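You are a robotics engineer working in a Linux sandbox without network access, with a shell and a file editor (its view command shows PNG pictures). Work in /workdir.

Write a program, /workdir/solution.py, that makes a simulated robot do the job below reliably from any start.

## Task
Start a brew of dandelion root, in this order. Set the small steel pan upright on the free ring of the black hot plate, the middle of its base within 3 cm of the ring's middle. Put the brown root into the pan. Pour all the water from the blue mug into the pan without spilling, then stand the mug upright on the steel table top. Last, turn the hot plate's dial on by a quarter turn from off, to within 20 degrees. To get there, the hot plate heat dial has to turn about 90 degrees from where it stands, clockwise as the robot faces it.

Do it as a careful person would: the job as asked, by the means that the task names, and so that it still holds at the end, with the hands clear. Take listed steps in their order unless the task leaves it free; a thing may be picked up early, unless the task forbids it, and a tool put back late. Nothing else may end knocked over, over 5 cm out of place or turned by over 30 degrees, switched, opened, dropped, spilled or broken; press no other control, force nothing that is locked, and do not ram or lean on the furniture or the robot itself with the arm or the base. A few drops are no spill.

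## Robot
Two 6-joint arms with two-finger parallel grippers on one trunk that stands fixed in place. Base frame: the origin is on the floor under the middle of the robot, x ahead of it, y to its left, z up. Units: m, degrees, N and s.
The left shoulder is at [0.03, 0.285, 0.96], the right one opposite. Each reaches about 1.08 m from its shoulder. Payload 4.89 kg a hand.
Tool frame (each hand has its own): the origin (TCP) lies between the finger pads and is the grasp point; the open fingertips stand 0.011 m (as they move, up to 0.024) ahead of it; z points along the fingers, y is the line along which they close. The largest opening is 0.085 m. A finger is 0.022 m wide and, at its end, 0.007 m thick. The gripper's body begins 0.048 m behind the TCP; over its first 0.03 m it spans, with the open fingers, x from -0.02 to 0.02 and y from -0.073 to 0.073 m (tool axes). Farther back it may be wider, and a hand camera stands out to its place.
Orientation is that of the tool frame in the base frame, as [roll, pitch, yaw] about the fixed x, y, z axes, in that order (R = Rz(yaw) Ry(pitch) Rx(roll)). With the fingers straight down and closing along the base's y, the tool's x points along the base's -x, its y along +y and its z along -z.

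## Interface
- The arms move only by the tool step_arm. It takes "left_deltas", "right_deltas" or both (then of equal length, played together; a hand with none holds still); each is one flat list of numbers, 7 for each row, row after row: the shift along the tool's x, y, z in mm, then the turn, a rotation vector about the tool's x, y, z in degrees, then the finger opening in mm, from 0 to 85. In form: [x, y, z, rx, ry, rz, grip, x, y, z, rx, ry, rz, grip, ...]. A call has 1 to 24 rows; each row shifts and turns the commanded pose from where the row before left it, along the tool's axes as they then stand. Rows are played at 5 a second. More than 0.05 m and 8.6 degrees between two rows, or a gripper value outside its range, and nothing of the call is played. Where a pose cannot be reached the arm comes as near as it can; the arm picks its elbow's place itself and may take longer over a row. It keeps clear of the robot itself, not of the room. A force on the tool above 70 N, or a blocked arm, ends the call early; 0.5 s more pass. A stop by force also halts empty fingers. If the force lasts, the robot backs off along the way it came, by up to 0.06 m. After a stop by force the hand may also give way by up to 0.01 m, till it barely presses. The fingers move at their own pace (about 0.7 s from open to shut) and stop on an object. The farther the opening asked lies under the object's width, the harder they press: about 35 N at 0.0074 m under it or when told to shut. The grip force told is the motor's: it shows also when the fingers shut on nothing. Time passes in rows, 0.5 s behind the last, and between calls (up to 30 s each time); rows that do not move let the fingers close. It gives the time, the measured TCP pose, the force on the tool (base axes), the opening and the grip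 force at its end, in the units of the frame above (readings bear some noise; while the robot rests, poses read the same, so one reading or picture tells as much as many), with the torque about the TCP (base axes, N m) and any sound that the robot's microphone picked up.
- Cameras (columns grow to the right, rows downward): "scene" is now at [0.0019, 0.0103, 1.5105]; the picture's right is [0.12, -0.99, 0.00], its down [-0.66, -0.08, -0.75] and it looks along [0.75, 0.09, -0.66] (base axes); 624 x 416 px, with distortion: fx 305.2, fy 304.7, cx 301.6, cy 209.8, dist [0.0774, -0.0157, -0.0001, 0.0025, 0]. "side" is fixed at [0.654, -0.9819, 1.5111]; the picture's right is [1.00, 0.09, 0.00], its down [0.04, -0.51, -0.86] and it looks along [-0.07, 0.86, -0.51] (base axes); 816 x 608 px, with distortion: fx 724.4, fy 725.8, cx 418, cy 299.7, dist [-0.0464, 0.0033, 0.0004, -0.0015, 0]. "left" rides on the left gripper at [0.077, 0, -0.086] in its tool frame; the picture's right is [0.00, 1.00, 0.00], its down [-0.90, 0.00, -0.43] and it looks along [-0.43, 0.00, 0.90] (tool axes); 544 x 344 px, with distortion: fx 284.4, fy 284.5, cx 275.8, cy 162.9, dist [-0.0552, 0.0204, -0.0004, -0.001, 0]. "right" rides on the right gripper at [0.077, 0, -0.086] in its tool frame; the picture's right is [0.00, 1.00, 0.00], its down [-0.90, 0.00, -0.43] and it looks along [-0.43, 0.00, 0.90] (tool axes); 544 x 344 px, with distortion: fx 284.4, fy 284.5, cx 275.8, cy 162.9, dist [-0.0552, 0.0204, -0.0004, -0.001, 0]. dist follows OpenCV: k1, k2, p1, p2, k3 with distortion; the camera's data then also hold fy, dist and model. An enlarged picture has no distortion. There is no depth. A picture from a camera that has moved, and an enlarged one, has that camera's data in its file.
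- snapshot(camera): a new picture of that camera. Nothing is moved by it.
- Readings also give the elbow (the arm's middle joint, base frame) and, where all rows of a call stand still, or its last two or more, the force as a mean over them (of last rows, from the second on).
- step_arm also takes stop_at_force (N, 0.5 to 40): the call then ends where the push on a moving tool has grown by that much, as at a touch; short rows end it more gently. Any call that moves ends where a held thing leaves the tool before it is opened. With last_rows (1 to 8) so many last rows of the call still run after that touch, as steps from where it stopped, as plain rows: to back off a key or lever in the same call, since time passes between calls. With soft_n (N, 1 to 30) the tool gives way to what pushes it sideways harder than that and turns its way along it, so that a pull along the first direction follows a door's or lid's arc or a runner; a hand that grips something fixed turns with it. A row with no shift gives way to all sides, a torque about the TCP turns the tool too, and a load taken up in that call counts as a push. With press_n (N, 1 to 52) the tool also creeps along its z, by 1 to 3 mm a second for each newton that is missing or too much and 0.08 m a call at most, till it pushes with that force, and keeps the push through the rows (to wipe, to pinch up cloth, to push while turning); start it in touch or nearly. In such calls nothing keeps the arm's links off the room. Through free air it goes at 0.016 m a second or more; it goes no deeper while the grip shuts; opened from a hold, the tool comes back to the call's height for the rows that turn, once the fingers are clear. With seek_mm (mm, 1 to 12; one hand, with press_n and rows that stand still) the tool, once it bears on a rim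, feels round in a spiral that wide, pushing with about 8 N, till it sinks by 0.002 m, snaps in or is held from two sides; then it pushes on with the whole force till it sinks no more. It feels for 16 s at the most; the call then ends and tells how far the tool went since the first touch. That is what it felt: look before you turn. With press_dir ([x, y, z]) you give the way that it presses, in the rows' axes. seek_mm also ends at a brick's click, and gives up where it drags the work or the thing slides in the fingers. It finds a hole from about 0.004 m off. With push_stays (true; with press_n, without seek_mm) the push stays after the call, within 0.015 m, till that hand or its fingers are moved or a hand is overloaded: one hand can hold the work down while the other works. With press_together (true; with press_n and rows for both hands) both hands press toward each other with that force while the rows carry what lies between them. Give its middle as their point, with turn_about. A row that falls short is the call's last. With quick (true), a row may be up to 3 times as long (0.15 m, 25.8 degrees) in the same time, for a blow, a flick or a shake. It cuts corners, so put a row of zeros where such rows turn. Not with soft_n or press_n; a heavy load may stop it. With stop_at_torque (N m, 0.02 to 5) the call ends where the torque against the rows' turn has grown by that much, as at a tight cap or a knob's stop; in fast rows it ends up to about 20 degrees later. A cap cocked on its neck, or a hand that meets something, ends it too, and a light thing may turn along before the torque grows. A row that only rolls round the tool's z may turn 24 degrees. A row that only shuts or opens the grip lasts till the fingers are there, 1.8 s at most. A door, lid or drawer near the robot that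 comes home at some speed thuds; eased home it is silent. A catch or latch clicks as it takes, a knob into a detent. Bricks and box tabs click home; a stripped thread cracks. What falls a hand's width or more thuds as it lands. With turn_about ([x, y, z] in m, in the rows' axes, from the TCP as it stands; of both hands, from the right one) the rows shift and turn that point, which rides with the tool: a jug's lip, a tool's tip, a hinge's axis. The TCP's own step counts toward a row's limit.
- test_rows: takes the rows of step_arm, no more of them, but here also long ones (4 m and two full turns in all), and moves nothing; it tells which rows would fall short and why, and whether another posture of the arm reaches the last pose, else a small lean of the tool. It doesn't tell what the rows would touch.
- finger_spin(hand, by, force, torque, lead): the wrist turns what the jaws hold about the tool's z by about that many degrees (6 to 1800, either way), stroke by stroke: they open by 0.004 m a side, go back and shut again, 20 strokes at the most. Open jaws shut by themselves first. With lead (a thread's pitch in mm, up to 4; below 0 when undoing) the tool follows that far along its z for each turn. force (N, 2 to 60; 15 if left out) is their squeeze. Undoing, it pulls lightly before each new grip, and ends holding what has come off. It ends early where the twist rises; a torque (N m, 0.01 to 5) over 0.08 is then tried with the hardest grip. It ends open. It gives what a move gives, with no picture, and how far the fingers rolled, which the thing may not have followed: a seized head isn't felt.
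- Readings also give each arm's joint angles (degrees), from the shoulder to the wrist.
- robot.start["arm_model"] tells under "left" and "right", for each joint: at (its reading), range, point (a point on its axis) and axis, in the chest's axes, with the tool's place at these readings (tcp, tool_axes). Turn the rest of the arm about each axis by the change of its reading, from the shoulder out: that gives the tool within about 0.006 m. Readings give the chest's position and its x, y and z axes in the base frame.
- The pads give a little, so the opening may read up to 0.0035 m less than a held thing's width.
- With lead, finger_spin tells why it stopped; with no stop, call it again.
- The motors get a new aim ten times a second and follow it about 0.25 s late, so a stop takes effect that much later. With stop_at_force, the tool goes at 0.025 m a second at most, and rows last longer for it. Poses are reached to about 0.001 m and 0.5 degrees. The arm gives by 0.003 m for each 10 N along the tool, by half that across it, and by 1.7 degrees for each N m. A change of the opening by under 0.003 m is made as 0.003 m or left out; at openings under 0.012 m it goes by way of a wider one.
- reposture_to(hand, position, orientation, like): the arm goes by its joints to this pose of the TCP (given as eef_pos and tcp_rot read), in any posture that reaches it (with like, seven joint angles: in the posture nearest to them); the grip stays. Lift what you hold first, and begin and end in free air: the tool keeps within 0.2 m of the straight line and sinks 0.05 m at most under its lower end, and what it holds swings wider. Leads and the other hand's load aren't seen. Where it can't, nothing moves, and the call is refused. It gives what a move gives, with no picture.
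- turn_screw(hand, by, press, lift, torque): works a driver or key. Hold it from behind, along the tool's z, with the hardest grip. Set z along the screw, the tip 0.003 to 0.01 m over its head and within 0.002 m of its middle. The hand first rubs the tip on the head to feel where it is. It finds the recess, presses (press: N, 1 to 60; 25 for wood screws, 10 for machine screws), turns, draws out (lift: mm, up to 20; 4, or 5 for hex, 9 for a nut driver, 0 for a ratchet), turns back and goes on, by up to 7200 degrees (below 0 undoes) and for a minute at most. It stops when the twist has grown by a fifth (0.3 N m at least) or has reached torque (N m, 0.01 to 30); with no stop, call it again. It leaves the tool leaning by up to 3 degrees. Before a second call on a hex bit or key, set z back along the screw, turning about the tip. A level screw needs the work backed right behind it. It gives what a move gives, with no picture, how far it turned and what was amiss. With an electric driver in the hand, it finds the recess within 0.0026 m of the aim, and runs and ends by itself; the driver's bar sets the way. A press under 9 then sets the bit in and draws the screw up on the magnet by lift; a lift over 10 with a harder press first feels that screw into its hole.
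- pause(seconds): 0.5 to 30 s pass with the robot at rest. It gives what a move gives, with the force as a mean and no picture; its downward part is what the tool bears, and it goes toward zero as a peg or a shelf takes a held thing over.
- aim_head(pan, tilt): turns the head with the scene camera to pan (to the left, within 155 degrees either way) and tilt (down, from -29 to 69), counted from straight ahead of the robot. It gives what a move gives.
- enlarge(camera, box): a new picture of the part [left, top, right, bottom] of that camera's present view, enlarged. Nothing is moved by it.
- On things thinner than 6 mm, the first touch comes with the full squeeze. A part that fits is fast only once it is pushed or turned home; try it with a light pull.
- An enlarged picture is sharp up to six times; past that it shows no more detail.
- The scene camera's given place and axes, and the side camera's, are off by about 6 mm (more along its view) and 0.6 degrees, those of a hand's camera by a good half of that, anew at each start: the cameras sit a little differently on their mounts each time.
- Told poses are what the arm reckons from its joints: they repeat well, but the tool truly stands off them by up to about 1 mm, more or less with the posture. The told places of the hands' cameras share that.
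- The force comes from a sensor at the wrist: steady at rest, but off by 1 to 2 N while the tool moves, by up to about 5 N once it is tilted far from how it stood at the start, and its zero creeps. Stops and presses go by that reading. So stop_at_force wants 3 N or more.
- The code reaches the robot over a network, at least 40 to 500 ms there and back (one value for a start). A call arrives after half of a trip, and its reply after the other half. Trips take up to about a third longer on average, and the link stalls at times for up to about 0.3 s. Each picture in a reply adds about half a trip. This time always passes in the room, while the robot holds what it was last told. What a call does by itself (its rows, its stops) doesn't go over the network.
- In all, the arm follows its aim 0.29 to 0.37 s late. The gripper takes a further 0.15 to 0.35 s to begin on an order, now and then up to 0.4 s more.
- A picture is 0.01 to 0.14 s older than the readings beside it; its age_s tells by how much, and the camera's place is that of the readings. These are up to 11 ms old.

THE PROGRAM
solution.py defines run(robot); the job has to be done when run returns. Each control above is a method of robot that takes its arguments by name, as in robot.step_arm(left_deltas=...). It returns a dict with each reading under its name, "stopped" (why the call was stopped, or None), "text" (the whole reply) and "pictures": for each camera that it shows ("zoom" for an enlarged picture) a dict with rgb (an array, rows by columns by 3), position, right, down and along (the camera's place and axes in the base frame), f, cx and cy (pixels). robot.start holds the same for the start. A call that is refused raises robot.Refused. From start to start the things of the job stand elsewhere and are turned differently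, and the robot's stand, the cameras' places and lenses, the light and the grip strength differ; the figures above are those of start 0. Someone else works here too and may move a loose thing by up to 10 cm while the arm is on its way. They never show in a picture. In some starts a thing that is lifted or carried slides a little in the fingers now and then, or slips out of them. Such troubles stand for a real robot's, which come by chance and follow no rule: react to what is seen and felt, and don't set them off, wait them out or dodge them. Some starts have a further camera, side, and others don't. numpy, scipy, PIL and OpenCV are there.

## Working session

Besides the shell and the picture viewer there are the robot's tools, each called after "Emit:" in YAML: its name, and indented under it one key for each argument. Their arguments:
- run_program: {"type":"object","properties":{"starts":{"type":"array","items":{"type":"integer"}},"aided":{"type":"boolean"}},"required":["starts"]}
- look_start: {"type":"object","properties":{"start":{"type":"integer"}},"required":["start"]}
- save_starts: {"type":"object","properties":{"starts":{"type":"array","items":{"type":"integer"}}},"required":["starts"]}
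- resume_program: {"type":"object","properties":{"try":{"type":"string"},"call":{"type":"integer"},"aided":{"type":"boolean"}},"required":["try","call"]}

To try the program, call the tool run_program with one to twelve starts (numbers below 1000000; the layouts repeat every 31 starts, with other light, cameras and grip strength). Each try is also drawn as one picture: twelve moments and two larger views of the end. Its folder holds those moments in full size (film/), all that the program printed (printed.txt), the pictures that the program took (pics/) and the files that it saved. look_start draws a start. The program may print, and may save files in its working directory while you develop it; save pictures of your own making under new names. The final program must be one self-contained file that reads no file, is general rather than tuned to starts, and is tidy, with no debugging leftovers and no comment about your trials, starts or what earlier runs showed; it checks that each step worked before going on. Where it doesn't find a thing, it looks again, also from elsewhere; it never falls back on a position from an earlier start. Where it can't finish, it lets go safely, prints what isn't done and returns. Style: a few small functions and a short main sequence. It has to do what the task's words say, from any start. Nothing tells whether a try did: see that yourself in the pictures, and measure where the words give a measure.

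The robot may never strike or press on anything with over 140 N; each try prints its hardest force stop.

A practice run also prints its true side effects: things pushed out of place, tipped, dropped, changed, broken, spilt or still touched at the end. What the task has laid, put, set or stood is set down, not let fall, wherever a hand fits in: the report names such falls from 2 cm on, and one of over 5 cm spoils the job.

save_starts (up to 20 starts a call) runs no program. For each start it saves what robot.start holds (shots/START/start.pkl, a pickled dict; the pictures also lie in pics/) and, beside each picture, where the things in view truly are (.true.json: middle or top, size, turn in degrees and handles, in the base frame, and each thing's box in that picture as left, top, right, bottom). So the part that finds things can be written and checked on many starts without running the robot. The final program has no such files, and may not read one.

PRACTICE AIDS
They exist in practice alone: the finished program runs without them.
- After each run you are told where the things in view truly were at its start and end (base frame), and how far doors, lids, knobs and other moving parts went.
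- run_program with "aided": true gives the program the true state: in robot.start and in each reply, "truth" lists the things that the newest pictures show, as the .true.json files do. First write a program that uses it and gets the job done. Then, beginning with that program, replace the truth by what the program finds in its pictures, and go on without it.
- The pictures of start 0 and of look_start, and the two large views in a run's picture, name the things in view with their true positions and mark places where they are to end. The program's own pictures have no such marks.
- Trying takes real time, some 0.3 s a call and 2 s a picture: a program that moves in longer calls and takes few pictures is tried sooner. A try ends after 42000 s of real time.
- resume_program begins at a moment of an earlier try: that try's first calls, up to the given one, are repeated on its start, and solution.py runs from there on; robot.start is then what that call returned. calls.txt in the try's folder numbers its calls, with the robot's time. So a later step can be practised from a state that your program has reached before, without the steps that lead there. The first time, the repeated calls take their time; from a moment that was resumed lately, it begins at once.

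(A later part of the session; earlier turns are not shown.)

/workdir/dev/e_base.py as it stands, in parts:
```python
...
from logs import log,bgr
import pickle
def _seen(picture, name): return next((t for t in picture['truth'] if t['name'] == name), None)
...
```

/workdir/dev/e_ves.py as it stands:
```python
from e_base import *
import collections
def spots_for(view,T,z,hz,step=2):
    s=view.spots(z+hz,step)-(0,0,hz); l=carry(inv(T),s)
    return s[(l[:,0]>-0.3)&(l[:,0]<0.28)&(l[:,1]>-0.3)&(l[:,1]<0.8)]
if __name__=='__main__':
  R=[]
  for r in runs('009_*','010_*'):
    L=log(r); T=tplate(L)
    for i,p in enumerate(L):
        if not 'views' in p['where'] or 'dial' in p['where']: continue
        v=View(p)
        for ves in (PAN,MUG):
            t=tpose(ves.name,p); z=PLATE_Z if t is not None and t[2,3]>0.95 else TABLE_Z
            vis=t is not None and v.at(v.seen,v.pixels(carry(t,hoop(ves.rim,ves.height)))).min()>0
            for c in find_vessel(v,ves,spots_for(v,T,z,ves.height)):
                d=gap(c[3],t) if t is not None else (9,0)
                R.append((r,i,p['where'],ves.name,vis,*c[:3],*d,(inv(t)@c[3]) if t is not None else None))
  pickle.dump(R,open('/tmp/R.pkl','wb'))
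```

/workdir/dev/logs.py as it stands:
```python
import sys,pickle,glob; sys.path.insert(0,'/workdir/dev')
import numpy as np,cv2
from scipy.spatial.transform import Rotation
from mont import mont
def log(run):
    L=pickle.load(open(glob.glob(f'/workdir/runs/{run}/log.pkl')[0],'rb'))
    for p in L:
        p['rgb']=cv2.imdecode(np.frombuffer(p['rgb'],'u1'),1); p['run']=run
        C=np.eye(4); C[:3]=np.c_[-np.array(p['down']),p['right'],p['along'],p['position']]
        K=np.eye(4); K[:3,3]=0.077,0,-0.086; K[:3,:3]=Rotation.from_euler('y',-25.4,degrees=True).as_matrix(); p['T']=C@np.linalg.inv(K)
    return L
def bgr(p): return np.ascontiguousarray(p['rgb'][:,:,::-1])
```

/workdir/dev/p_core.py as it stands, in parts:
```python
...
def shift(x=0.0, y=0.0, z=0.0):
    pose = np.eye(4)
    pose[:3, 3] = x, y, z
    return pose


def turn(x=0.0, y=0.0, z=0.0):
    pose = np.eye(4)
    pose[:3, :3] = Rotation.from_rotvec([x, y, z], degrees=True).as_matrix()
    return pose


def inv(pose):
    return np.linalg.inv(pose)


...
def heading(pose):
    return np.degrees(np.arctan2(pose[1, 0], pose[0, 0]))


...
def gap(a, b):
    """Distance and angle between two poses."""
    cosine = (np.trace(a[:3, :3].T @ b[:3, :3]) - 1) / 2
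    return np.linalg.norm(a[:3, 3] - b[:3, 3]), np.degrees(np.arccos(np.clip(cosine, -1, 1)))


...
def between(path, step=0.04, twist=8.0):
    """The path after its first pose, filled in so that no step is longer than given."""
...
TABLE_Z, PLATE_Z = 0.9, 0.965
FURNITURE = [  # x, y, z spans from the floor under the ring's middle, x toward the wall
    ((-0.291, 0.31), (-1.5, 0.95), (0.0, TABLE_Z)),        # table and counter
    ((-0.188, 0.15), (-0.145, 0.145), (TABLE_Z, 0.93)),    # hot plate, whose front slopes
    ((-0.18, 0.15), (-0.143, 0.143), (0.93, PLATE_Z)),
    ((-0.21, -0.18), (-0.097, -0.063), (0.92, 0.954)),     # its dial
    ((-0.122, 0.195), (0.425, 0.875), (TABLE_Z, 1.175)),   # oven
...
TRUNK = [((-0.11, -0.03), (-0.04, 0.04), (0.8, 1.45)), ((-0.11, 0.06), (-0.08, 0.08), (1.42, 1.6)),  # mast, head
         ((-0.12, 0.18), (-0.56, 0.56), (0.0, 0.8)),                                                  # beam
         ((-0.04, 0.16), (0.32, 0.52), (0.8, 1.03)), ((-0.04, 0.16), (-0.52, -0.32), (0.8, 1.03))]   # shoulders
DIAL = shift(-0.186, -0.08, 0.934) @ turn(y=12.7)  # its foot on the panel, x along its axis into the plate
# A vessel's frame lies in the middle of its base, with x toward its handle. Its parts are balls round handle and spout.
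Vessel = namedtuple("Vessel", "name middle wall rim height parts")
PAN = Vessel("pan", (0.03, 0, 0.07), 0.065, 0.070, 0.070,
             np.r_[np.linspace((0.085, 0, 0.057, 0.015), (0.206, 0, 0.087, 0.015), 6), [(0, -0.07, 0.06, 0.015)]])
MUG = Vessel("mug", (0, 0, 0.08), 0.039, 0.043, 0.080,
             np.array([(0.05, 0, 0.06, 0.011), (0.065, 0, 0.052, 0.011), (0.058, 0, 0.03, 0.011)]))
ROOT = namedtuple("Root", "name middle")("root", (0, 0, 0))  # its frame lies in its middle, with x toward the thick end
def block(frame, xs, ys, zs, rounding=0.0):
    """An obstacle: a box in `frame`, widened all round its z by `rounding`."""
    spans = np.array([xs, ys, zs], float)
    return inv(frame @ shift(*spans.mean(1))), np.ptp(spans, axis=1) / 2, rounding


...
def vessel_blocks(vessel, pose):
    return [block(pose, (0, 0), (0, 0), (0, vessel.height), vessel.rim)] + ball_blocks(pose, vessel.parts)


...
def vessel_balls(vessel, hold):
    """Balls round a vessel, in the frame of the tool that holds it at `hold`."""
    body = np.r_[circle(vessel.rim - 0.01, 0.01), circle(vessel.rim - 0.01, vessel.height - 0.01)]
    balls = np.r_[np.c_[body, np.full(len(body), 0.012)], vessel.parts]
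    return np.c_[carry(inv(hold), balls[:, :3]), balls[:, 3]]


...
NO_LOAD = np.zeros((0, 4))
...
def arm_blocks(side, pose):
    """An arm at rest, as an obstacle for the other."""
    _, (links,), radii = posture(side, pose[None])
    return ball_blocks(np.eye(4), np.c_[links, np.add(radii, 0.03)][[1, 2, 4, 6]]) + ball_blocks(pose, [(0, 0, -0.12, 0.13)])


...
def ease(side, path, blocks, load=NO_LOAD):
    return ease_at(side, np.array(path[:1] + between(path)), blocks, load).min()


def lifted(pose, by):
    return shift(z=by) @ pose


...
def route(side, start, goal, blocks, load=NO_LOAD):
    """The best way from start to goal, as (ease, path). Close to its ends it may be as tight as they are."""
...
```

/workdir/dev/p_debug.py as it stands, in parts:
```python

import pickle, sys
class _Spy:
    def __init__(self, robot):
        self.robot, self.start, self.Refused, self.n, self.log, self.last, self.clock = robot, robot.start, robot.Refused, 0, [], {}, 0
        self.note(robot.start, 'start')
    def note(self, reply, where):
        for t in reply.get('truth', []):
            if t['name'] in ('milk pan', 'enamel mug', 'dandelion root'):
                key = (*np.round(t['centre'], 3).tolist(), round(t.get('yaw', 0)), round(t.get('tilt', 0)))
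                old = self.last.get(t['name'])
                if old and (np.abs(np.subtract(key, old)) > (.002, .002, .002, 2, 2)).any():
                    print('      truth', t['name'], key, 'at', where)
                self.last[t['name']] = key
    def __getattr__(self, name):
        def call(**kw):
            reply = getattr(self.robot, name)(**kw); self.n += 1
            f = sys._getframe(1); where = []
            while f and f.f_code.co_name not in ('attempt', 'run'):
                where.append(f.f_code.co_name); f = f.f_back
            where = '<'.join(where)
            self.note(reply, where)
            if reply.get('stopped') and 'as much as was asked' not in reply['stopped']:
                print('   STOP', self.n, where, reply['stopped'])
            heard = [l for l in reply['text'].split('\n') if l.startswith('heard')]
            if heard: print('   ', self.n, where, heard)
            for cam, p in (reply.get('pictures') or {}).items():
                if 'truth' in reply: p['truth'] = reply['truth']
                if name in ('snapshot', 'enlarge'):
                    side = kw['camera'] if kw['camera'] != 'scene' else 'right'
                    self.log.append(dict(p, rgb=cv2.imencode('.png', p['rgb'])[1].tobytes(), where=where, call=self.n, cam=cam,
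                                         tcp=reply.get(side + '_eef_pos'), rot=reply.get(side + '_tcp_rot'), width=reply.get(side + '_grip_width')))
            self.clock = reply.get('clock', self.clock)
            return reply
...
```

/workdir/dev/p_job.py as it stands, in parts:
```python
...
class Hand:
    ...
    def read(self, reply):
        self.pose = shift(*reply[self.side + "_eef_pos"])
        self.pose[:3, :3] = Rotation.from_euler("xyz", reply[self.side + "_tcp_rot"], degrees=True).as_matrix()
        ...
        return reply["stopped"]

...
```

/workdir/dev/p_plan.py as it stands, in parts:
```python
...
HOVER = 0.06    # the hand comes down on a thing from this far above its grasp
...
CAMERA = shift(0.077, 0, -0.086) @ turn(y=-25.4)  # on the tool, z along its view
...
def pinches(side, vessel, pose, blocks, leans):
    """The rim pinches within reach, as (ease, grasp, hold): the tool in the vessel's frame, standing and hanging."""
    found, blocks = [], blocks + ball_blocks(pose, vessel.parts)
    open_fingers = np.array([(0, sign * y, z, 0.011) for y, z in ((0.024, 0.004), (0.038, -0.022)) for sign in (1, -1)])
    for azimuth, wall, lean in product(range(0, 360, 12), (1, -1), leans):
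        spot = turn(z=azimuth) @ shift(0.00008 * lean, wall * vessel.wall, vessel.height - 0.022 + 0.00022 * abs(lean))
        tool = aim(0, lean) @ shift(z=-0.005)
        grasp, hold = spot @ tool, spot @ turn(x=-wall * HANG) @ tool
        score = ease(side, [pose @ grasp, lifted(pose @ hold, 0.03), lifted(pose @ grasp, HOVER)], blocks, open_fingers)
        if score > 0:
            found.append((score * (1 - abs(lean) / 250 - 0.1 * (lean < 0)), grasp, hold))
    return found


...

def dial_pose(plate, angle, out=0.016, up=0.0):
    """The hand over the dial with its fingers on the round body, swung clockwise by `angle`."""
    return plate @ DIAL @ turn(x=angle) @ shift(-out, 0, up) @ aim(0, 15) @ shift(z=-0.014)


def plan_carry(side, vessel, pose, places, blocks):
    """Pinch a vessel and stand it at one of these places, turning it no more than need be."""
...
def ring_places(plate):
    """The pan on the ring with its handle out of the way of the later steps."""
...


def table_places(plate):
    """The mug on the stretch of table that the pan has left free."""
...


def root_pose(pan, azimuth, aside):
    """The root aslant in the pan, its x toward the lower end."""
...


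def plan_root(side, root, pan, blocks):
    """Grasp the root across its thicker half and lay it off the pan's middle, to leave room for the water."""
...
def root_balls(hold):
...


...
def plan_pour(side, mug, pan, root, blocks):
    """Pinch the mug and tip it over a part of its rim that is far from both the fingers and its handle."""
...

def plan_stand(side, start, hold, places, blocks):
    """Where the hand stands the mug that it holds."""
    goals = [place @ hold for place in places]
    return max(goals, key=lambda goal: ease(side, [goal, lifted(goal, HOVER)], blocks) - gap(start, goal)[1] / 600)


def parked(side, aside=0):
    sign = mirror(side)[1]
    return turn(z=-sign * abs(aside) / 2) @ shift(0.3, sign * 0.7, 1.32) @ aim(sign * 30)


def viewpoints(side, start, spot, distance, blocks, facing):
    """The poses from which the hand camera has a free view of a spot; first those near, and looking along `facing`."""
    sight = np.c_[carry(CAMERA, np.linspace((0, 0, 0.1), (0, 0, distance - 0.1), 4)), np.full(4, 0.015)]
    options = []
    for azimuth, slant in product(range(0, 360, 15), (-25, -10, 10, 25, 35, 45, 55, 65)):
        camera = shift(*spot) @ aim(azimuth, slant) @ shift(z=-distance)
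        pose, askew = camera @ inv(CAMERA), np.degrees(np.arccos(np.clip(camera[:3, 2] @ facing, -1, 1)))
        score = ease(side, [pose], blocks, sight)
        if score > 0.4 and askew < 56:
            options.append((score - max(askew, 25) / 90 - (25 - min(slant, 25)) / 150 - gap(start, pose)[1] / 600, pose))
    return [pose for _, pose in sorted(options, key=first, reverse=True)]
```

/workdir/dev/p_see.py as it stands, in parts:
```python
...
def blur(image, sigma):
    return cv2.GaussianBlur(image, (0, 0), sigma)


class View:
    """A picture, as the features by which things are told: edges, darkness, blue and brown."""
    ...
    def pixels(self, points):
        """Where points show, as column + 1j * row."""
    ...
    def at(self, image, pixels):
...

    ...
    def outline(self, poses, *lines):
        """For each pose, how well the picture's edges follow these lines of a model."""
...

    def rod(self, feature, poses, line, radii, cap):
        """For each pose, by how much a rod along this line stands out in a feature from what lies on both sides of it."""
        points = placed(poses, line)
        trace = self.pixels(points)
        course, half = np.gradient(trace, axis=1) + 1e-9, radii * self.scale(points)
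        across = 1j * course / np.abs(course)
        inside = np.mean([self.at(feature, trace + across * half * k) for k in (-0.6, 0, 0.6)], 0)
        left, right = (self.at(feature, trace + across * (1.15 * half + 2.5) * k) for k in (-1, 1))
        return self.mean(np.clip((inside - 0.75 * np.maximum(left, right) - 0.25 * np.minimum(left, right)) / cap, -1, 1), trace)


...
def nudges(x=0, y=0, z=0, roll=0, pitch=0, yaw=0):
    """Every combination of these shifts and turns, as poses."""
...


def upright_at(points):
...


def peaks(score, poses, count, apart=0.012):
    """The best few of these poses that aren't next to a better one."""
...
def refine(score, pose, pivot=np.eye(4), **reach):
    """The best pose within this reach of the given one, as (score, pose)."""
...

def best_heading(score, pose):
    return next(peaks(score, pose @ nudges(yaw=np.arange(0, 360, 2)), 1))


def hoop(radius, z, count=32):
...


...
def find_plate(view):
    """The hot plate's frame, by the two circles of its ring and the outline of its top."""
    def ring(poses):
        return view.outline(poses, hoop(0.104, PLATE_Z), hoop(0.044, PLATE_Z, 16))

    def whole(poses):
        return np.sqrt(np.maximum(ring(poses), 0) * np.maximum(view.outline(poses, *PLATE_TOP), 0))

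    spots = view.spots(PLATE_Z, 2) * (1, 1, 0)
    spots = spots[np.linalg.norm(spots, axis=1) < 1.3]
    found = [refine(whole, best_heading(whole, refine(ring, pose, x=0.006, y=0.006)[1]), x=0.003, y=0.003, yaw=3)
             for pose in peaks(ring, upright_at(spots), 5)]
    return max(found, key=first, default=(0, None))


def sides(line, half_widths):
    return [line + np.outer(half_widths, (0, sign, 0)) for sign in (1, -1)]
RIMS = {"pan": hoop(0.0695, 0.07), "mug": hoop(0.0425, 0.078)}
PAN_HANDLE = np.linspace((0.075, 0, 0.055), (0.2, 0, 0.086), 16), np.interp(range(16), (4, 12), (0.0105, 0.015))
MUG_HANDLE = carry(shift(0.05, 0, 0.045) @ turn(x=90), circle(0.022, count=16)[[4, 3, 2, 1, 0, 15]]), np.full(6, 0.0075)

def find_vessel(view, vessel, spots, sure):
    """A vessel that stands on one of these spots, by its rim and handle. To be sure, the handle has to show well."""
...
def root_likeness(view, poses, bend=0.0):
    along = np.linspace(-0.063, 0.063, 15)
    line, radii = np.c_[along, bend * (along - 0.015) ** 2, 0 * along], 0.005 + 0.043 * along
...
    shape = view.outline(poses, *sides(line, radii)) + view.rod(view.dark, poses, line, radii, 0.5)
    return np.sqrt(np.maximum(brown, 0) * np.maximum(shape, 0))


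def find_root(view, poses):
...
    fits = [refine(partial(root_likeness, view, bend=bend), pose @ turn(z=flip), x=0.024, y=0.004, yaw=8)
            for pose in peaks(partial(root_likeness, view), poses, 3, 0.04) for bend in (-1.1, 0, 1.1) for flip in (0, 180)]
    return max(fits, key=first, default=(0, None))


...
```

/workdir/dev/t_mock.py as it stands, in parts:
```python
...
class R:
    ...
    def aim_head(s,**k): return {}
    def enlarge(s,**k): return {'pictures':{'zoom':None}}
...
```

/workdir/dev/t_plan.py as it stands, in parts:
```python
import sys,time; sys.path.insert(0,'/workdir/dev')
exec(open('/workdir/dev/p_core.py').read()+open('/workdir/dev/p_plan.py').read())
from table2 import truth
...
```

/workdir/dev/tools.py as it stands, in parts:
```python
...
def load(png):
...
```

View /tmp/m.png

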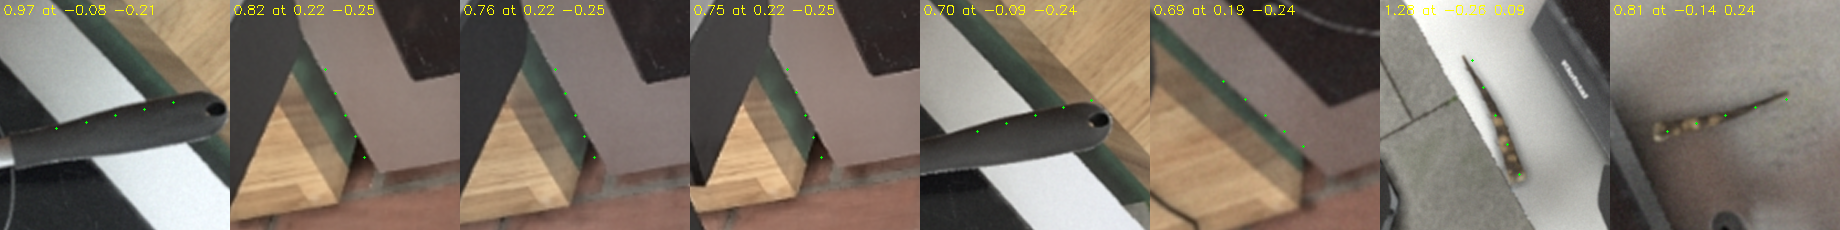

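```bash
cd /workdir/dev; python - <<'E'
s=open('p_see.py').read()
s=s.replace("(inside - 0.75 * np.maximum(left, right) - 0.25 * np.minimum(left, right)) / cap","(inside - np.maximum(left, right)) / cap")
s=s.replace("brown = view.rod(view.brown, poses, line[4:], radii[4:], 0.15)","brown = view.rod(view.brown, poses, line[6:], radii[6:], 0.25)")
open('p_see.py','w').write(s)
E
python e_root.py | sed 's/np.float..//g; s/np.True_//g; s/np.False_//g'; python e_rest.py | grep -o "\(in\|root\) [^|]*" | sort | awk '{printf "%s %s%s, ", $1,$2,($3=="empty"?"e":"")}'
```

```text
vis 65 found 65 [0.62 0.8  0.87 0.99 1.13 1.29 1.37 1.38] ang [0.   0.5  0.86 1.66 2.32 3.12 3.5  3.5 ]
x [-5.76 -4.96 -2.83 -0.43  3.89  7.28  8.5   9.24] y [-5.44 -4.14  0.37  1.37  2.64  6.83 11.22 13.31]
missed []
weak [('start0', 10, (0.62)), ('start28', 2, (0.65)), ('start29', 12, (0.8)), ('start29', 2, (0.8)), ('start0', 9, (0.8))]
false [('start3', 8, (0.59), ), ('start27', 3, (0.42), ), ('start14', 3, (0.4), ), ('start29', 5, (0.35), ), ('start7', 3, (0.34), ), ('start1', 8, (0.34), ), ('start18', 3, (0.3), ), ('start0', 3, (0.29), ), ('start2', 3, (0.29), ), ('start20', 1, (0.28), ), ('start0', 1, (0.28), ), ('start27', 1, (0.27), )]
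in 0.00e, in 0.00e, in 0.00e, in 0.00e, in 0.00e, in 0.00e, in 0.00e, in 0.00e, in 0.00e, in 0.00e, in 0.00e, in 0.00e, in 0.00e, in 0.00e, in 0.01e, in 0.01e, in 0.02e, in 0.03e, in 0.04e, in 0.50, in 0.76, in 0.77, in 0.78, in 0.86, in 0.91, in 0.93, in 0.93, in 0.95, in 0.98, in 0.98, in 1.00, in 1.11, in 1.14, in 1.16, root 0.59, root 0.75, root 0.75, root 0.88, root 0.99, root 1.03, root 1.04, root 1.06, root 1.06, root 1.07, root 1.10, root 1.10, root 1.10, root 1.11, root 1.15, root 1.29, 
```

```bash
cd /workdir/dev; python - <<'E'
from e_base import *
import collections
S=collections.Counter(); F=collections.defaultdict(list); C=[]
for s in range(40):
    st=pickle.load(open(f'/workdir/shots/{s}/start.pkl','rb'))
    for c,p in st['pictures'].items():
        S[c,p['rgb'].shape]+=1; F[c].append((p['f'],p['cx'],p['cy']))
        if c in('left','right'):
            T=shift(*st[c+'_eef_pos']); T[:3,:3]=Rotation.from_euler('xyz',st[c+'_tcp_rot'],degrees=True).as_matrix()
            K=np.eye(4); K[:3]=np.c_[-np.array(p['down']),p['right'],p['along'],p['position']]; C.append(gap(inv(T)@K,CAMERA))
print(S); print({c:(np.min(v,0).round(),np.max(v,0).round()) for c,v in F.items()}); print(np.max(C,0))
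p=log('010_start9')[0]; print(p['rgb'].shape,p['f'])
E
```

```text
Counter({('scene', (416, 624, 3)): 40, ('right', (344, 544, 3)): 40, ('left', (344, 544, 3)): 40, ('side', (608, 816, 3)): 40})
{'scene': (array([230., 302., 210.]), array([316., 302., 210.])), 'right': (array([284., 276., 163.]), array([284., 276., 163.])), 'left': (array([284., 276., 163.]), array([284., 276., 163.])), 'side': (array([552., 418., 300.]), array([781., 418., 300.]))}
[0.00209121 0.71680969]
(414, 624, 3) 450.9
```

```bash
cd /workdir/dev; python - <<'E'
s=open('p_core.py').read()
s=s.replace('"name middle wall rim height parts")','"name middle wall rim height opening parts")').replace('0.065, 0.070, 0.070,\n','0.065, 0.070, 0.070, 32,\n').replace('0.039, 0.043, 0.080,\n','0.039, 0.043, 0.080, 44,\n')
open('p_core.py','w').write(s)
s=open('p_plan.py').read()
s=s.replace("open_fingers = np.array([(0, sign * y, z, 0.011) for y, z in ((0.024, 0.004), (0.038, -0.022)) for sign in (1, -1)])",
"open_fingers = np.array([(0, sign * (vessel.opening / 2000 + y), z, 0.011)\n                             for y, z in ((0.001, 0.004), (0.016, -0.022)) for sign in (1, -1)])")
s=s.replace("def dial_pose(plate, angle,","def dial_pose(dial, angle,").replace("return plate @ DIAL @ turn(x=angle)","return dial @ turn(x=angle)")
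s=s.replace("options.append((score - max(askew, 25) / 90 - (25 - min(slant, 25)) / 150 - gap(start, pose)[1] / 600, pose))","options.append((score - askew / 90 - (25 - min(slant, 25)) / 200 - gap(start, pose)[1] / 600, pose))")
open('p_plan.py','w').write(s)

s=open('p_see.py').read()
s=s.replace('''    return max(found, key=first, default=(0, None))


def sides''','''    return best_above(0.8, found)


def sides''')
s=s.replace('''def best_heading(''','''def best_above(least, fits):
    score, pose = max(fits, key=first, default=(0, None))
    NOTE('fit', score)
    return pose if score > least else None


def best_heading(''')
a=s.index('def find_root(view')
s=s[:a]+'''def find_root(view, poses, least):
    """The root near one of these poses: a tapered, slightly bent rod that is darker and browner than its ground."""
    return best_above(least, [refine(partial(root_likeness, view, bend=bend), pose @ turn(z=flip), x=0.024, y=0.004, yaw=8)
                              for pose in peaks(partial(root_likeness, view), poses, 3, 0.04)
                              for bend in ROOT_BENDS for flip in (0, 180)])


def find_root_in_pan(view, pan):
    lies = product(range(0, 360, 6), np.arange(-0.03, 0.031, 0.003))
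    return find_root(view, np.array([root_pose(pan, *lie) for lie in lies]), 0.3)


def footholds(view, plate, height):
    """The places on the table and on the hot plate above which something at this height would show."""
    found = []
    for level in (TABLE_Z, PLATE_Z):
        spots = view.spots(level + height, 2) - (0, 0, height)
        x, y, _ = carry(inv(plate), spots).T
        on_plate, in_oven = (abs(x + 0.0165) < 0.16) & (abs(y) < 0.14), (x > -0.125) & (y > 0.425)
        found.append(spots[(abs(x) < 0.288) & (y > -0.25) & (y < 0.9) & ~in_oven & (on_plate == (level == PLATE_Z))])
    return np.concatenate(found)


def find(view, thing, plate, sure):
    """The pose of a thing on the table or the hot plate, or None."""
    if thing is not ROOT:
        return find_vessel(view, thing, footholds(view, plate, thing.height), sure)
    spots = footholds(view, plate, 0.007) + (0, 0, 0.007)
    browner = view.at(view.brown - blur(view.brown, 8), view.pixels(spots))
    poses = upright_at(spots[np.argsort(browner)[-400:]])[:, None] @ nudges(yaw=np.arange(0, 360, 10))
    return find_root(view, poses.reshape(-1, 4, 4), 0.62 if sure else 0.5)


def silhouette(view, vessel, pose):
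    """The lines of a vessel that show from the camera: its rim, the near side of its foot and its two flanks."""
    x, y, _ = carry(inv(pose), view.eye)
    angles = np.arctan2(y, x) + np.arccos(min(vessel.wall / np.hypot(x, y), 1)) * np.linspace(-1, 1, 13)
    foot = np.c_[vessel.wall * np.cos(angles), vessel.wall * np.sin(angles), np.full(13, 0.003)]
    flanks = [np.linspace(end, end + (0, 0, vessel.height - 0.01), 9) for end in foot[[0, -1]]]
    return [RIMS[vessel.name], foot * (0.97, 0.97, 1)] + flanks


def refit(view, thing, pose, pivot=np.eye(4), **reach):
    """The pose of a thing that is expected within this reach of the given one, or None."""
    if thing is ROOT:
        return best_above(0.35, [refine(partial(root_likeness, view, bend=bend), pose, **reach) for bend in ROOT_BENDS])
    lines = silhouette(view, thing, pose)
    return best_above(0.4, [refine(lambda poses: view.outline(poses, *lines), pose, pivot, **reach)])


def find_dial(view, plate):
    """The dial, turned about its x as its bar stands, or None."""
    face = carry(shift(-0.014) @ turn(y=90), hoop(0.0155, 0))
    bar = sides(np.linspace((-0.023, 0, -0.014), (-0.023, 0, 0.014), 17), np.full(17, 0.0038))

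    def likeness(poses):
        return (view.outline(poses, face) + view.outline(poses, *bar)) / 2

    shifts = np.arange(-0.012, 0.0121, 0.0008)
    poses = plate @ DIAL @ nudges(y=shifts, z=shifts, roll=np.arange(-40, 140, 5))
    return best_above(0.45, [refine(likeness, pose, y=0.001, z=0.001, roll=6) for pose in peaks(likeness, poses, 3, 0.002)])
'''
s=s.replace('MUG_HANDLE = carry','ROOT_BENDS = (-1.1, 0, 1.1)\nMUG_HANDLE = carry')
open('p_see.py','w').write(s)
E
cat > p_job.py <<'E'


# ---------------------------------------------------------------- the robot at the table


class Trouble(Exception):
    """A step can't go on as planned."""


def require(condition, otherwise):
    if not condition:
        raise Trouble(otherwise)


class Hand:
    def __init__(self, robot, side):
        self.robot, self.side, self.grip, self.trail = robot, side, 85.0, []
        self.read(robot.start)

    def read(self, reply):
        self.pose = shift(*reply[self.side + "_eef_pos"])
        self.pose[:3, :3] = Rotation.from_euler("xyz", reply[self.side + "_tcp_rot"], degrees=True).as_matrix()
        self.width, self.pressure = reply[self.side + "_grip_width"], reply[self.side + "_finger_force"]
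        return reply["stopped"]

    def play(self, poses, **options):
        """Play these poses as rows; returns why that ended early, if it did."""
        for start in range(0, len(poses), 24):
            chunk, rows = poses[start:start + 24], []
            for a, b in zip([self.pose] + chunk, chunk):
                step = inv(a) @ b
                rows += [*step[:3, 3] * 1000, *Rotation.from_matrix(step[:3, :3]).as_rotvec(degrees=True), self.grip]
            stopped = self.read(self.robot.step_arm(**{self.side + "_deltas": list(map(float, rows))}, **options))
            self.trail += chunk[:1 + int(np.argmin([np.dot(gap(self.pose, pose), (1, 0.002)) for pose in chunk]))]
            if stopped or np.greater(gap(self.pose, chunk[-1]), (0.01, 4)).any():
                return stopped or "it fell short"
        return None

    def move(self, *path, grip=None, step=0.04, twist=7.0):
        self.grip = self.grip if grip is None else grip
        stopped = self.play(between([self.pose, *path], step, twist))
        require(not stopped, f"the arm was stopped: {stopped}")

    def feel(self, goal, force):
        """Go slowly toward the goal; True if that ends at a touch."""
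        return bool(self.play(between([self.pose, goal], step=0.005), stop_at_force=force))

    def squeeze(self, grip, **options):
        self.grip = grip
        self.play([self.pose], **options)

    def view(self, box=None):
        if box:
            return View(self.robot.enlarge(camera=self.side, box=box)["pictures"]["zoom"])
        return View(self.robot.snapshot(camera=self.side)["pictures"][self.side], self.width)


class Bench:
    """The working hand, what it holds, and where things were last seen."""

    def __init__(self, robot):
        self.robot, self.hands = robot, {side: Hand(robot, side) for side in ("left", "right")}
        self.hand = self.idle = self.plate = self.held = self.hold = self.held_look = None
        self.places, self.doubted = {}, {}

    def blocks(self, but=None):
        blocks = [block(np.eye(4), *spans) for spans in TRUNK] + [block(self.plate, *spans) for spans in FURNITURE]
        for vessel in (PAN, MUG):
            if vessel.name in self.places and vessel is not but:
                blocks += vessel_blocks(vessel, self.places[vessel.name])
        return blocks + arm_blocks(self.idle.side, self.idle.pose)

    def go(self, goal, load=NO_LOAD, **manner):
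        score, path = route(self.hand.side, self.hand.pose, goal, self.blocks(but=self.held), load)
        require(score > 0, "there is no free way for the arm")
        self.hand.move(*path[1:], **manner)

    def views(self, spot, distance, facing=(0, 0, -1), count=2, box=None):
        """Views of a spot by the hand camera, each from another side."""
        poses = viewpoints(self.hand.side, self.hand.pose, spot, distance, self.blocks(), facing)
        while poses and count:
            score, path = route(self.hand.side, self.hand.pose, poses[0], self.blocks())
            poses = [pose for pose in poses if gap(pose, path[-1])[1] > (35 if score > 0.5 else 1)]
            if score > 0.5:
                count -= 1
                self.hand.move(*path[1:], grip=85)
                yield self.hand.view(box)

    def sweep(self):
        """Views of the surroundings: by the head, and by the hands where their arms are in its way."""
        for hand in self.hands.values():
            hand.move(parked(hand.side))
        for aside in (0, -35, 35):
            self.robot.aim_head(pan=self.robot.start["head pan, tilt"][0] + aside, tilt=38)
            yield View(self.robot.enlarge(camera="scene", box=[132, 90, 492, 330])["pictures"]["zoom"])
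            for hand in self.hands.values():
                hand.move(parked(hand.side, aside))
                yield hand.view()

    def find_plate(self):
        for view in self.sweep():
            self.plate = find_plate(view)
            if self.plate is not None:
                self.hand, self.idle = list(self.hands.values())[::1 if self.plate[1, 3] > 0 else -1]
                self.idle.move(parked(self.idle.side))
                for near in self.views(carry(self.plate, (-0.03, 0, PLATE_Z)), 0.42):
                    plate = find_plate(near)
                    if plate is not None:
                        self.plate = plate
                        return
                self.go(parked(self.hand.side))
        raise Trouble("I can't find the hot plate")

    def guesses(self, thing):
        """Where a thing may be: where it was last seen, then what shows in wide views of the table."""
        if thing.name in self.places:
            yield self.places[thing.name]
        for x, y in ((-0.12, 0.25), (-0.15, 0.0), (-0.15, 0.5)):
            for view in self.views(carry(self.plate, (x, y, TABLE_Z)), 0.52):
                for other in (PAN, MUG, ROOT):
                    pose = find(view, other, self.plate, False) if other is thing or other.name not in self.places else None
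                    if pose is not None:
                        self.places[other.name] = pose
                        if other is thing:
                            yield pose

    def locate(self, thing):
        for guess in self.guesses(thing):
            for view in self.views(carry(guess, thing.middle), 0.3):
                pose = find(view, thing, self.plate, True)
                if pose is not None:
                    self.places[thing.name] = pose
                    return pose
        raise Trouble(f"I can't find the {thing.name}")

    def confirm(self, thing):
        """See that a thing is still where it was, and tell its place, made more exact across the fingers."""
        place, across = self.places[thing.name], self.hand.pose[:3, 1] * (1, 1, 0)
        seen = refit(self.hand.view(), thing, place, x=0.012, y=0.012)
        if seen is not None:
            return shift(*across * (across @ (seen - place)[:3, 3])) @ place
        earlier, self.doubted[thing.name] = self.doubted.get(thing.name, np.eye(4)), place
        require(gap(earlier, place)[0] < 0.01, f"the {thing.name} seems to have been moved")
        return place

    def pinch(self, vessel, plan):
        hand = self.hand
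        self.go(lifted(self.places[vessel.name] @ plan.grasp, HOVER), grip=vessel.opening)
        place = self.confirm(vessel)
        grasp = place @ plan.grasp
        hand.move(lifted(grasp, HOVER - 0.01))
        require(not hand.feel(grasp, 3.5), f"the hand met something on its way down to the {vessel.name}")
        hand.squeeze(0)
        require(hand.width > 0.002, f"the fingers missed the {vessel.name}")
        self.held, self.hold, hand.trail = vessel, plan.hold, [grasp]
        if vessel is MUG:
            seen = refit(hand.view(), MUG, place, x=0.006, y=0.006, z=0.006)
            require(seen is not None, "I can't see the mug in the fingers")
            self.held_look = plan.grasp, inv(seen) @ hand.pose
        hand.move(lifted(grasp, 0.01), lifted(place @ plan.hold, 0.03), step=0.008, twist=2)

    def check_mug(self):
        """See how the mug has turned in the fingers since they took it; returns its pose."""
        grasp, look = self.held_look
        seen = refit(self.hand.view(), MUG, self.hand.pose @ inv(look), look @ shift(z=0.005), roll=18, pitch=18, yaw=6)
        require(seen is not None, "I can't see the mug in the fingers")
        self.hold = grasp @ inv(look) @ inv(seen) @ self.hand.pose
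        NOTE('mug tilt', np.degrees(np.arccos(seen[2, 2])))
        return self.hand.pose @ inv(self.hold)

    def carry(self, goal):
        self.go(goal, vessel_balls(self.held, self.hold), step=0.02, twist=4)

    def stand(self, place):
        """Carry the held vessel over this place, lower it till it bears there, and let go."""
        hand, vessel = self.hand, self.held
        self.carry(lifted(place @ self.hold, 0.03))
        if vessel is MUG:
            self.check_mug()
            hand.move(lifted(place @ self.hold, 0.025), twist=3)
        goal = place @ self.hold
        require(hand.feel(lifted(goal, -0.015), 4.5) and hand.width > 0.002, f"the {vessel.name} didn't come to stand")
        NOTE('stood at', (hand.pose - goal)[:3, 3].round(4), hand.width)
        if hand.pose[2, 3] > goal[2, 3] + 0.007:  # it has slid in the fingers and stands on its edge
            hand.feel(goal, 8)
            NOTE('pressed', (hand.pose - goal)[:3, 3].round(4), hand.width)
        hand.squeeze(vessel.opening)
        self.held, self.places[vessel.name] = None, place
        hand.move(lifted(hand.pose, HOVER), step=0.015)

    def move_vessel(self, vessel, places):
        plan = plan_carry(self.hand.side, vessel, self.places[vessel.name], places, self.blocks(but=vessel))
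        require(plan, f"the {vessel.name} is out of reach")
        self.pinch(vessel, plan)
        self.stand(plan.path[-1] @ inv(plan.hold))
        return self.locate(vessel)

    def let_go(self):
        """Put back what the hand still holds, the way it came, and lift the hand clear."""
        hand = self.hand
        if self.held and hand.width > 0.002:
            back = hand.trail[::-1]
            hand.play(between([hand.pose] + [pose for pose in back if gap(pose, back[-1])[0] > 0.015], 0.02, 4))
            hand.feel(lifted(back[-1], -0.01), 4.5)
        self.held = None
        hand.squeeze(max(hand.grip, 32))
        hand.play(between([hand.pose, lifted(hand.pose, HOVER)], 0.015))


# ---------------------------------------------------------------- the job


def set_pan(bench):
    def off_ring(pan):
        return gap(pan, bench.plate @ shift(z=PLATE_Z))[0]

    require(next(bench.guesses(MUG), None) is not None, "I can't find the mug, which the arm has to keep clear of")
    if off_ring(bench.locate(PAN)) > 0.017:
        require(off_ring(bench.move_vessel(PAN, ring_places(bench.plate))) < 0.017, "the pan stands off the ring")


def root_is_in_pan(bench, looks):
    for view in bench.views(carry(bench.places["pan"], PAN.middle), 0.3, count=looks):
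        pan = refit(view, PAN, bench.places["pan"], x=0.012, y=0.012)
        root = None if pan is None else find_root_in_pan(view, pan)
        if root is not None:
            bench.places["pan"], bench.places["root"] = pan, root
            return True
    return False


def take_root(bench, grasp):
    hand = bench.hand
    bench.go(bench.places["root"] @ grasp @ shift(z=-HOVER), grip=35)
    grasp = bench.confirm(ROOT) @ grasp
    hand.move(grasp @ shift(z=-0.045))
    require(not hand.feel(lifted(grasp, 0.008), 3.5), "the hand met something on its way down to the root")
    hand.feel(lifted(grasp, -0.008), 3)
    hand.move(lifted(hand.pose, 0.003))
    for opening in (10.5, 9.3, 8.1, 6.9):  # no farther than it takes to hold it, as it would break
        hand.squeeze(opening)
        if hand.pressure > 12:
            break
    NOTE('root grip', hand.width, hand.pressure)
    require(hand.pressure > 12, "the fingers missed the root")
    bench.held, hand.trail = ROOT, [hand.pose]
    hand.move(lifted(grasp, 0.03), step=0.01)


def add_root(bench):
    set_pan(bench)
    if root_is_in_pan(bench, 1):
        return
    hand = bench.hand
    plan = plan_root(hand.side, bench.locate(ROOT), bench.places["pan"], bench.blocks(but=PAN))
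    require(plan, "the root is out of reach")
    take_root(bench, plan.grasp)
    above, laid = plan.path
    bench.go(above, root_balls(plan.hold), step=0.03)
    bench.confirm(PAN)
    hand.move(lifted(laid, 0.03), step=0.015)
    hand.feel(lifted(laid, -0.02), 3)
    NOTE('laid', (hand.pose - laid)[:3, 3].round(4), hand.width, hand.pressure)
    hand.squeeze(22)
    bench.held = None
    hand.move(above, step=0.015)
    require(root_is_in_pan(bench, 3), "I can't see the root in the pan")


def pour_water(bench):
    def planned(mug):
        return plan_pour(hand.side, mug, bench.places["pan"], bench.places["root"], bench.blocks(but=MUG))

    def tip(poses, **manner):
        hand.move(*[pose @ inv(plan.hold) @ bench.hold for pose in poses], **manner)

    hand = bench.hand
    set_pan(bench)
    plan = planned(bench.locate(MUG))
    if not plan or plan.score < 0.3:
        plan = planned(bench.move_vessel(MUG, table_places(bench.plate)))
    require(plan, "the mug is out of reach")
    bench.pinch(MUG, plan)
    bench.carry(plan.path[0])
    bench.confirm(PAN)
    bench.check_mug()
    way_back = list(hand.trail)
    tip(plan.path, step=0.008, twist=1.7)
    bench.robot.pause(seconds=2.5)
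    emptied = bench.check_mug()[2, 2] < np.cos(np.radians(97))
    if not emptied:
        tip(plan.path[-1:], step=0.008, twist=1.7)
        bench.robot.pause(seconds=2.5)
        emptied = bench.check_mug()[2, 2] < np.cos(np.radians(97))
    tip(plan.path[-2::-1], step=0.02, twist=5.1)
    hand.trail = way_back
    require(emptied, "the mug didn't tip far enough")


def stand_mug(bench):
    if bench.held:
        hand = bench.hand
        bench.stand(plan_stand(hand.side, hand.pose, bench.hold, table_places(bench.plate), bench.blocks(but=MUG)))
    if bench.locate(MUG)[2, 3] > TABLE_Z + 0.01:
        bench.move_vessel(MUG, table_places(bench.plate))


def read_dial(bench):
    """The dial's frame, and how far it has been turned on."""
    expected = bench.plate @ DIAL
    for view in bench.views(carry(expected, (-0.015, 0, 0)), 0.22, expected[:3, 0], 3, [166, 93, 386, 233]):
        dial = find_dial(view, bench.plate)
        if dial is not None:
            moved = inv(expected) @ dial
            NOTE('dial', moved[:3, 3].round(4), np.degrees(np.arctan2(moved[2, 1], moved[1, 1])))
            return expected @ shift(*moved[:3, 3] * 0.6), np.degrees(np.arctan2(moved[2, 1], moved[1, 1]))
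    raise Trouble("I can't see the dial")


def twist_dial(bench, dial, by):
    """Grip the dial and turn it in three strokes, letting the hand settle on its middle before each."""
    hand, angles = bench.hand, np.linspace(-by / 2, by / 2, 19)
    bench.go(dial_pose(dial, angles[0], 0.03, 0.06), grip=48)
    try:
        require(not hand.feel(dial_pose(dial, angles[0], 0.026), 3.5), "the hand met something on its way to the dial")
        require(hand.feel(dial_pose(dial, angles[0], 0.0), 3), "the fingers didn't reach the dial's foot")
        dial = dial @ shift(0.012 + carry(inv(dial), (hand.pose @ shift(z=0.014))[:3, 3])[0])
        hand.move(dial_pose(dial, angles[0]))
        for start in (0, 6, 12):
            hand.squeeze(0, soft_n=3)
            require(hand.width > 0.028, "the fingers missed the dial")
            NOTE('centred', (inv(dial_pose(dial, angles[start])) @ hand.pose)[:3, 3].round(4), gap(dial_pose(dial, angles[start]), hand.pose)[1], hand.width)
            dial = shift(*(hand.pose - dial_pose(dial, angles[start]))[:3, 3]) @ dial
            hand.move(*[dial_pose(dial, angle) for angle in angles[start + 1:start + 7]])
    finally:
        hand.squeeze(48)
        hand.play(between([hand.pose, hand.pose @ shift(z=-HOVER)], 0.015))


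def turn_dial(bench):
    dial, angle = read_dial(bench)
    if abs(angle - 90) > 13:
        twist_dial(bench, dial, 90 if abs(angle) < 13 else 90 - angle)
        require(abs(read_dial(bench)[1] - 90) <= 13, "the dial doesn't stand at a quarter turn")


STEPS = [("set the pan on the ring", set_pan), ("put the root into the pan", add_root), ("pour the water", pour_water),
         ("stand the mug on the table", stand_mug), ("turn the dial", turn_dial)]


def attempt(step, bench, tries=5):
    for left in reversed(range(tries)):
        try:
            return step(bench)
        except (Trouble, bench.robot.Refused) as trouble:
            print(f"{trouble}." + (" I'll try again." if left else ""))
            bench.let_go()
    raise Trouble("that went wrong too often")


def run(robot):
    bench, todo = Bench(robot), list(STEPS)
    try:
        bench.find_plate()
        while todo:
            attempt(todo[0][1], bench)
            todo.pop(0)
        bench.go(parked(bench.hand.side))
    except (Trouble, robot.Refused) as trouble:
        print(f"Stopping, as {trouble}.")
    print("Not done: " + "; ".join(name for name, _ in todo) + "." if todo else "The brew is started.")
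E
python - <<'E'
s=open('/workdir/dev/p_plan.py').read()
a=s.index('def plan_stand'); b=s.index('def parked')
s=s[:a]+'''def plan_stand(side, start, hold, places, blocks):
    """The place where the hand best stands the mug that it holds."""
    def liking(place):
        return ease(side, [place @ hold, lifted(place @ hold, HOVER)], blocks) - gap(start, place @ hold)[1] / 600

    return max(places, key=liking)


'''+s[b:]
open('/workdir/dev/p_plan.py','w').write(s)
s=open('/workdir/dev/p_debug.py').read()
s=s.replace("import pickle, sys\n","""import pickle, sys
def NOTE(*a):
    f=sys._getframe(1); w=[]
    while f and f.f_code.co_name not in ('attempt','run'): w.append(f.f_code.co_name); f=f.f_back
    print('  .',*[round(float(x),4 if abs(x)<0.05 else 2) if isinstance(x,(float,np.floating)) else x for x in a],'@','<'.join([n for n in w if n not in('best_above','find','refit','find_vessel','find_root')][:3]))
_locate=Bench.locate
def _loc(self,thing):
    P=_locate(self,thing); t=next((t for t in self.robot.truth if t['name']=={'pan':'milk pan','mug':'enamel mug','root':'dandelion root'}[thing.name]),None)
    l=inv(self.plate)@P; e=''
    if t:
        dx,dy={'pan':(-0.075,0.003),'mug':(-0.016,0),'root':(0,0)}[thing.name]; d=inv(shift(*t['centre'][:2])@turn(z=t['yaw'])@shift(dx,dy))@P
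        e='err %.0f %.0f %.0f'%(d[0,3]*1000,d[1,3]*1000,heading(d))
    print('  = %s %.3f %.3f %.3f %.0f'%(thing.name,*l[:3,3],heading(l)),e); return P
Bench.locate=_loc
""").replace("    def note(self, reply, where):\n","    def note(self, reply, where):\n        self.truth = reply.get('truth', [])\n")
s=s.replace("                    side = kw['camera'] if kw['camera'] != 'scene' else 'right'\n","").replace("""cam=cam,
                                         tcp=reply.get(side + '_eef_pos'), rot=reply.get(side + '_tcp_rot'), width=reply.get(side + '_grip_width')))""","cam=cam, width=self.widths.get(kw['camera'])))")
s=s.replace("            self.clock = reply.get","            self.widths.update({c: reply[c + '_grip_width'] for c in ('left', 'right') if c + '_grip_width' in reply})\n            self.clock = reply.get").replace("        self.note(robot.start, 'start')","        self.widths = {}; self.note(robot.start, 'start')")
open('/workdir/dev/p_debug.py','w').write(s)
E
cat > build.sh <<'E'
cd /workdir; cat dev/p_core.py dev/p_plan.py dev/p_see.py dev/p_job.py dev/p_debug.py > solution.py; python -m py_compile solution.py; python -m pyflakes solution.py 2>/dev/null
E
sh build.sh; sed -i 's/^import pickle$/import pickle\ndef NOTE(*a): pass/' e_base.py
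```

```text
(no output)
```

Emit:
run_program:
  starts: [40,49]
  aided: true

```text
start 40: the program ran to its end; ended at 249 s after 127 calls; force stops 0; side effects: none; picture: runs/018_start40/film.png
truly, at the start (base frame, m): milk pan middle [0.9, 0.061, 0.949], turned 180.0 degrees; hot plate top [0.865, -0.2, 0.965], turned -90.0 degrees; dandelion root middle [0.594, -0.137, 0.908], turned -90.0 degrees; enamel mug middle [0.65, 0.165, 0.94], turned 90.0 degrees; cooking table top top [0.874, 0.15, 0.9], turned -90.0 degrees; hot plate heat dial middle [0.669, -0.28, 0.937], turned to 210.0 degrees (shut 210.0, open 0.0); mini oven door middle [0.747, 0.489, 1.043], turned to -0.0 degrees (shut 0.0, open 88.0)
truly, at the end (base frame, m): milk pan middle [0.874, -0.129, 1.014], turned 87.0 degrees; hot plate top [0.865, -0.2, 0.965], turned -90.0 degrees; dandelion root middle [0.854, -0.198, 1.011], turned -93.0 degrees; pan top [0.867, -0.203, 0.97], turned 87.0 degrees; enamel mug middle [0.716, 0.089, 0.94], turned 37.0 degrees; cooking table top top [0.874, 0.15, 0.9], turned -90.0 degrees; hot plate heat dial middle [0.668, -0.279, 0.937], turned to 120.0 degrees (shut 210.0, open 0.0)
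truly, parts that move: hot plate heat dial turns from 210 (shut) to 0 (open) degrees: 210 at the start, 120 to 210 on the way, 120 at the end; mini oven door turns from 0 (shut) to 88 (open) degrees: -0 at the start, -0 to -0 on the way, -0 at the end; mini oven temperature dial turns from 0 (shut) to 270 (open) degrees: -0 at the start, -0 to -0 on the way, -0 at the end; mini oven timer dial turns from 0 (shut) to 270 (open) degrees: -0 at the start, -0 to -0 on the way, -0 at the end; kettle switch turns from 0 (shut) to 14 (open) degrees: 0 at the start, 0 to 0 on the way, 0 at the end
the pan seems to have been moved. I'll try again.
the pan seems to have been moved. I'll try again.

start 49: the program ran to its end; ended at 299 s after 128 calls; force stops 0; side effects: root broken; picture: runs/018_start49/film.png
truly, at the start (base frame, m): milk pan middle [0.765, 0.19, 0.949], turned 180.0 degrees; hot plate top [0.815, -0.15, 0.965], turned -90.0 degrees; dandelion root middle [0.564, -0.027, 0.908], turned -95.0 degrees; enamel mug middle [0.589, 0.38, 0.94], turned -127.0 degrees; hot plate heat dial middle [0.619, -0.23, 0.937], turned to 210.0 degrees (shut 210.0, open 0.0); mini oven temperature dial middle [0.683, 0.318, 1.092], turned to -0.0 degrees (shut 0.0, open 270.0)
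truly, at the end (base frame, m): milk pan middle [0.77, -0.204, 1.014], turned -127.0 degrees; hot plate top [0.815, -0.15, 0.965], turned -90.0 degrees; dandelion root middle [0.806, -0.141, 1.01], turned -98.0 degrees; pan top [0.817, -0.146, 0.97], turned -127.0 degrees; enamel mug middle [0.645, 0.133, 0.94], turned -178.0 degrees; cooking table top top [0.824, 0.2, 0.9], turned -90.0 degrees; hot plate heat dial middle [0.619, -0.23, 0.937], turned to 119.9 degrees (shut 210.0, open 0.0)
truly, parts that move: hot plate heat dial turns from 210 (shut) to 0 (open) degrees: 210 at the start, 119.8 to 210 on the way, 119.9 at the end; mini oven temperature dial turns from 0 (shut) to 270 (open) degrees: -0 at the start, -0 to -0 on the way, -0 at the end; mini oven timer dial turns from 0 (shut) to 270 (open) degrees: -0 at the start, -0 to -0 on the way, -0 at the end; mini oven door turns from 0 (shut) to 88 (open) degrees: -0 at the start, -0 to -0 on the way, -0 at the end; kettle lid turns from 0 (shut) to 82 (open) degrees: -0 at the start, -0 to -0 on the way, -0 at the end
   STOP 42 play<squeeze<take_root<add_root stopped in row 1 (right hand): the held thing left the tool; the commanded pose is now the measured one
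the pan seems to have been moved. I'll try again.
```

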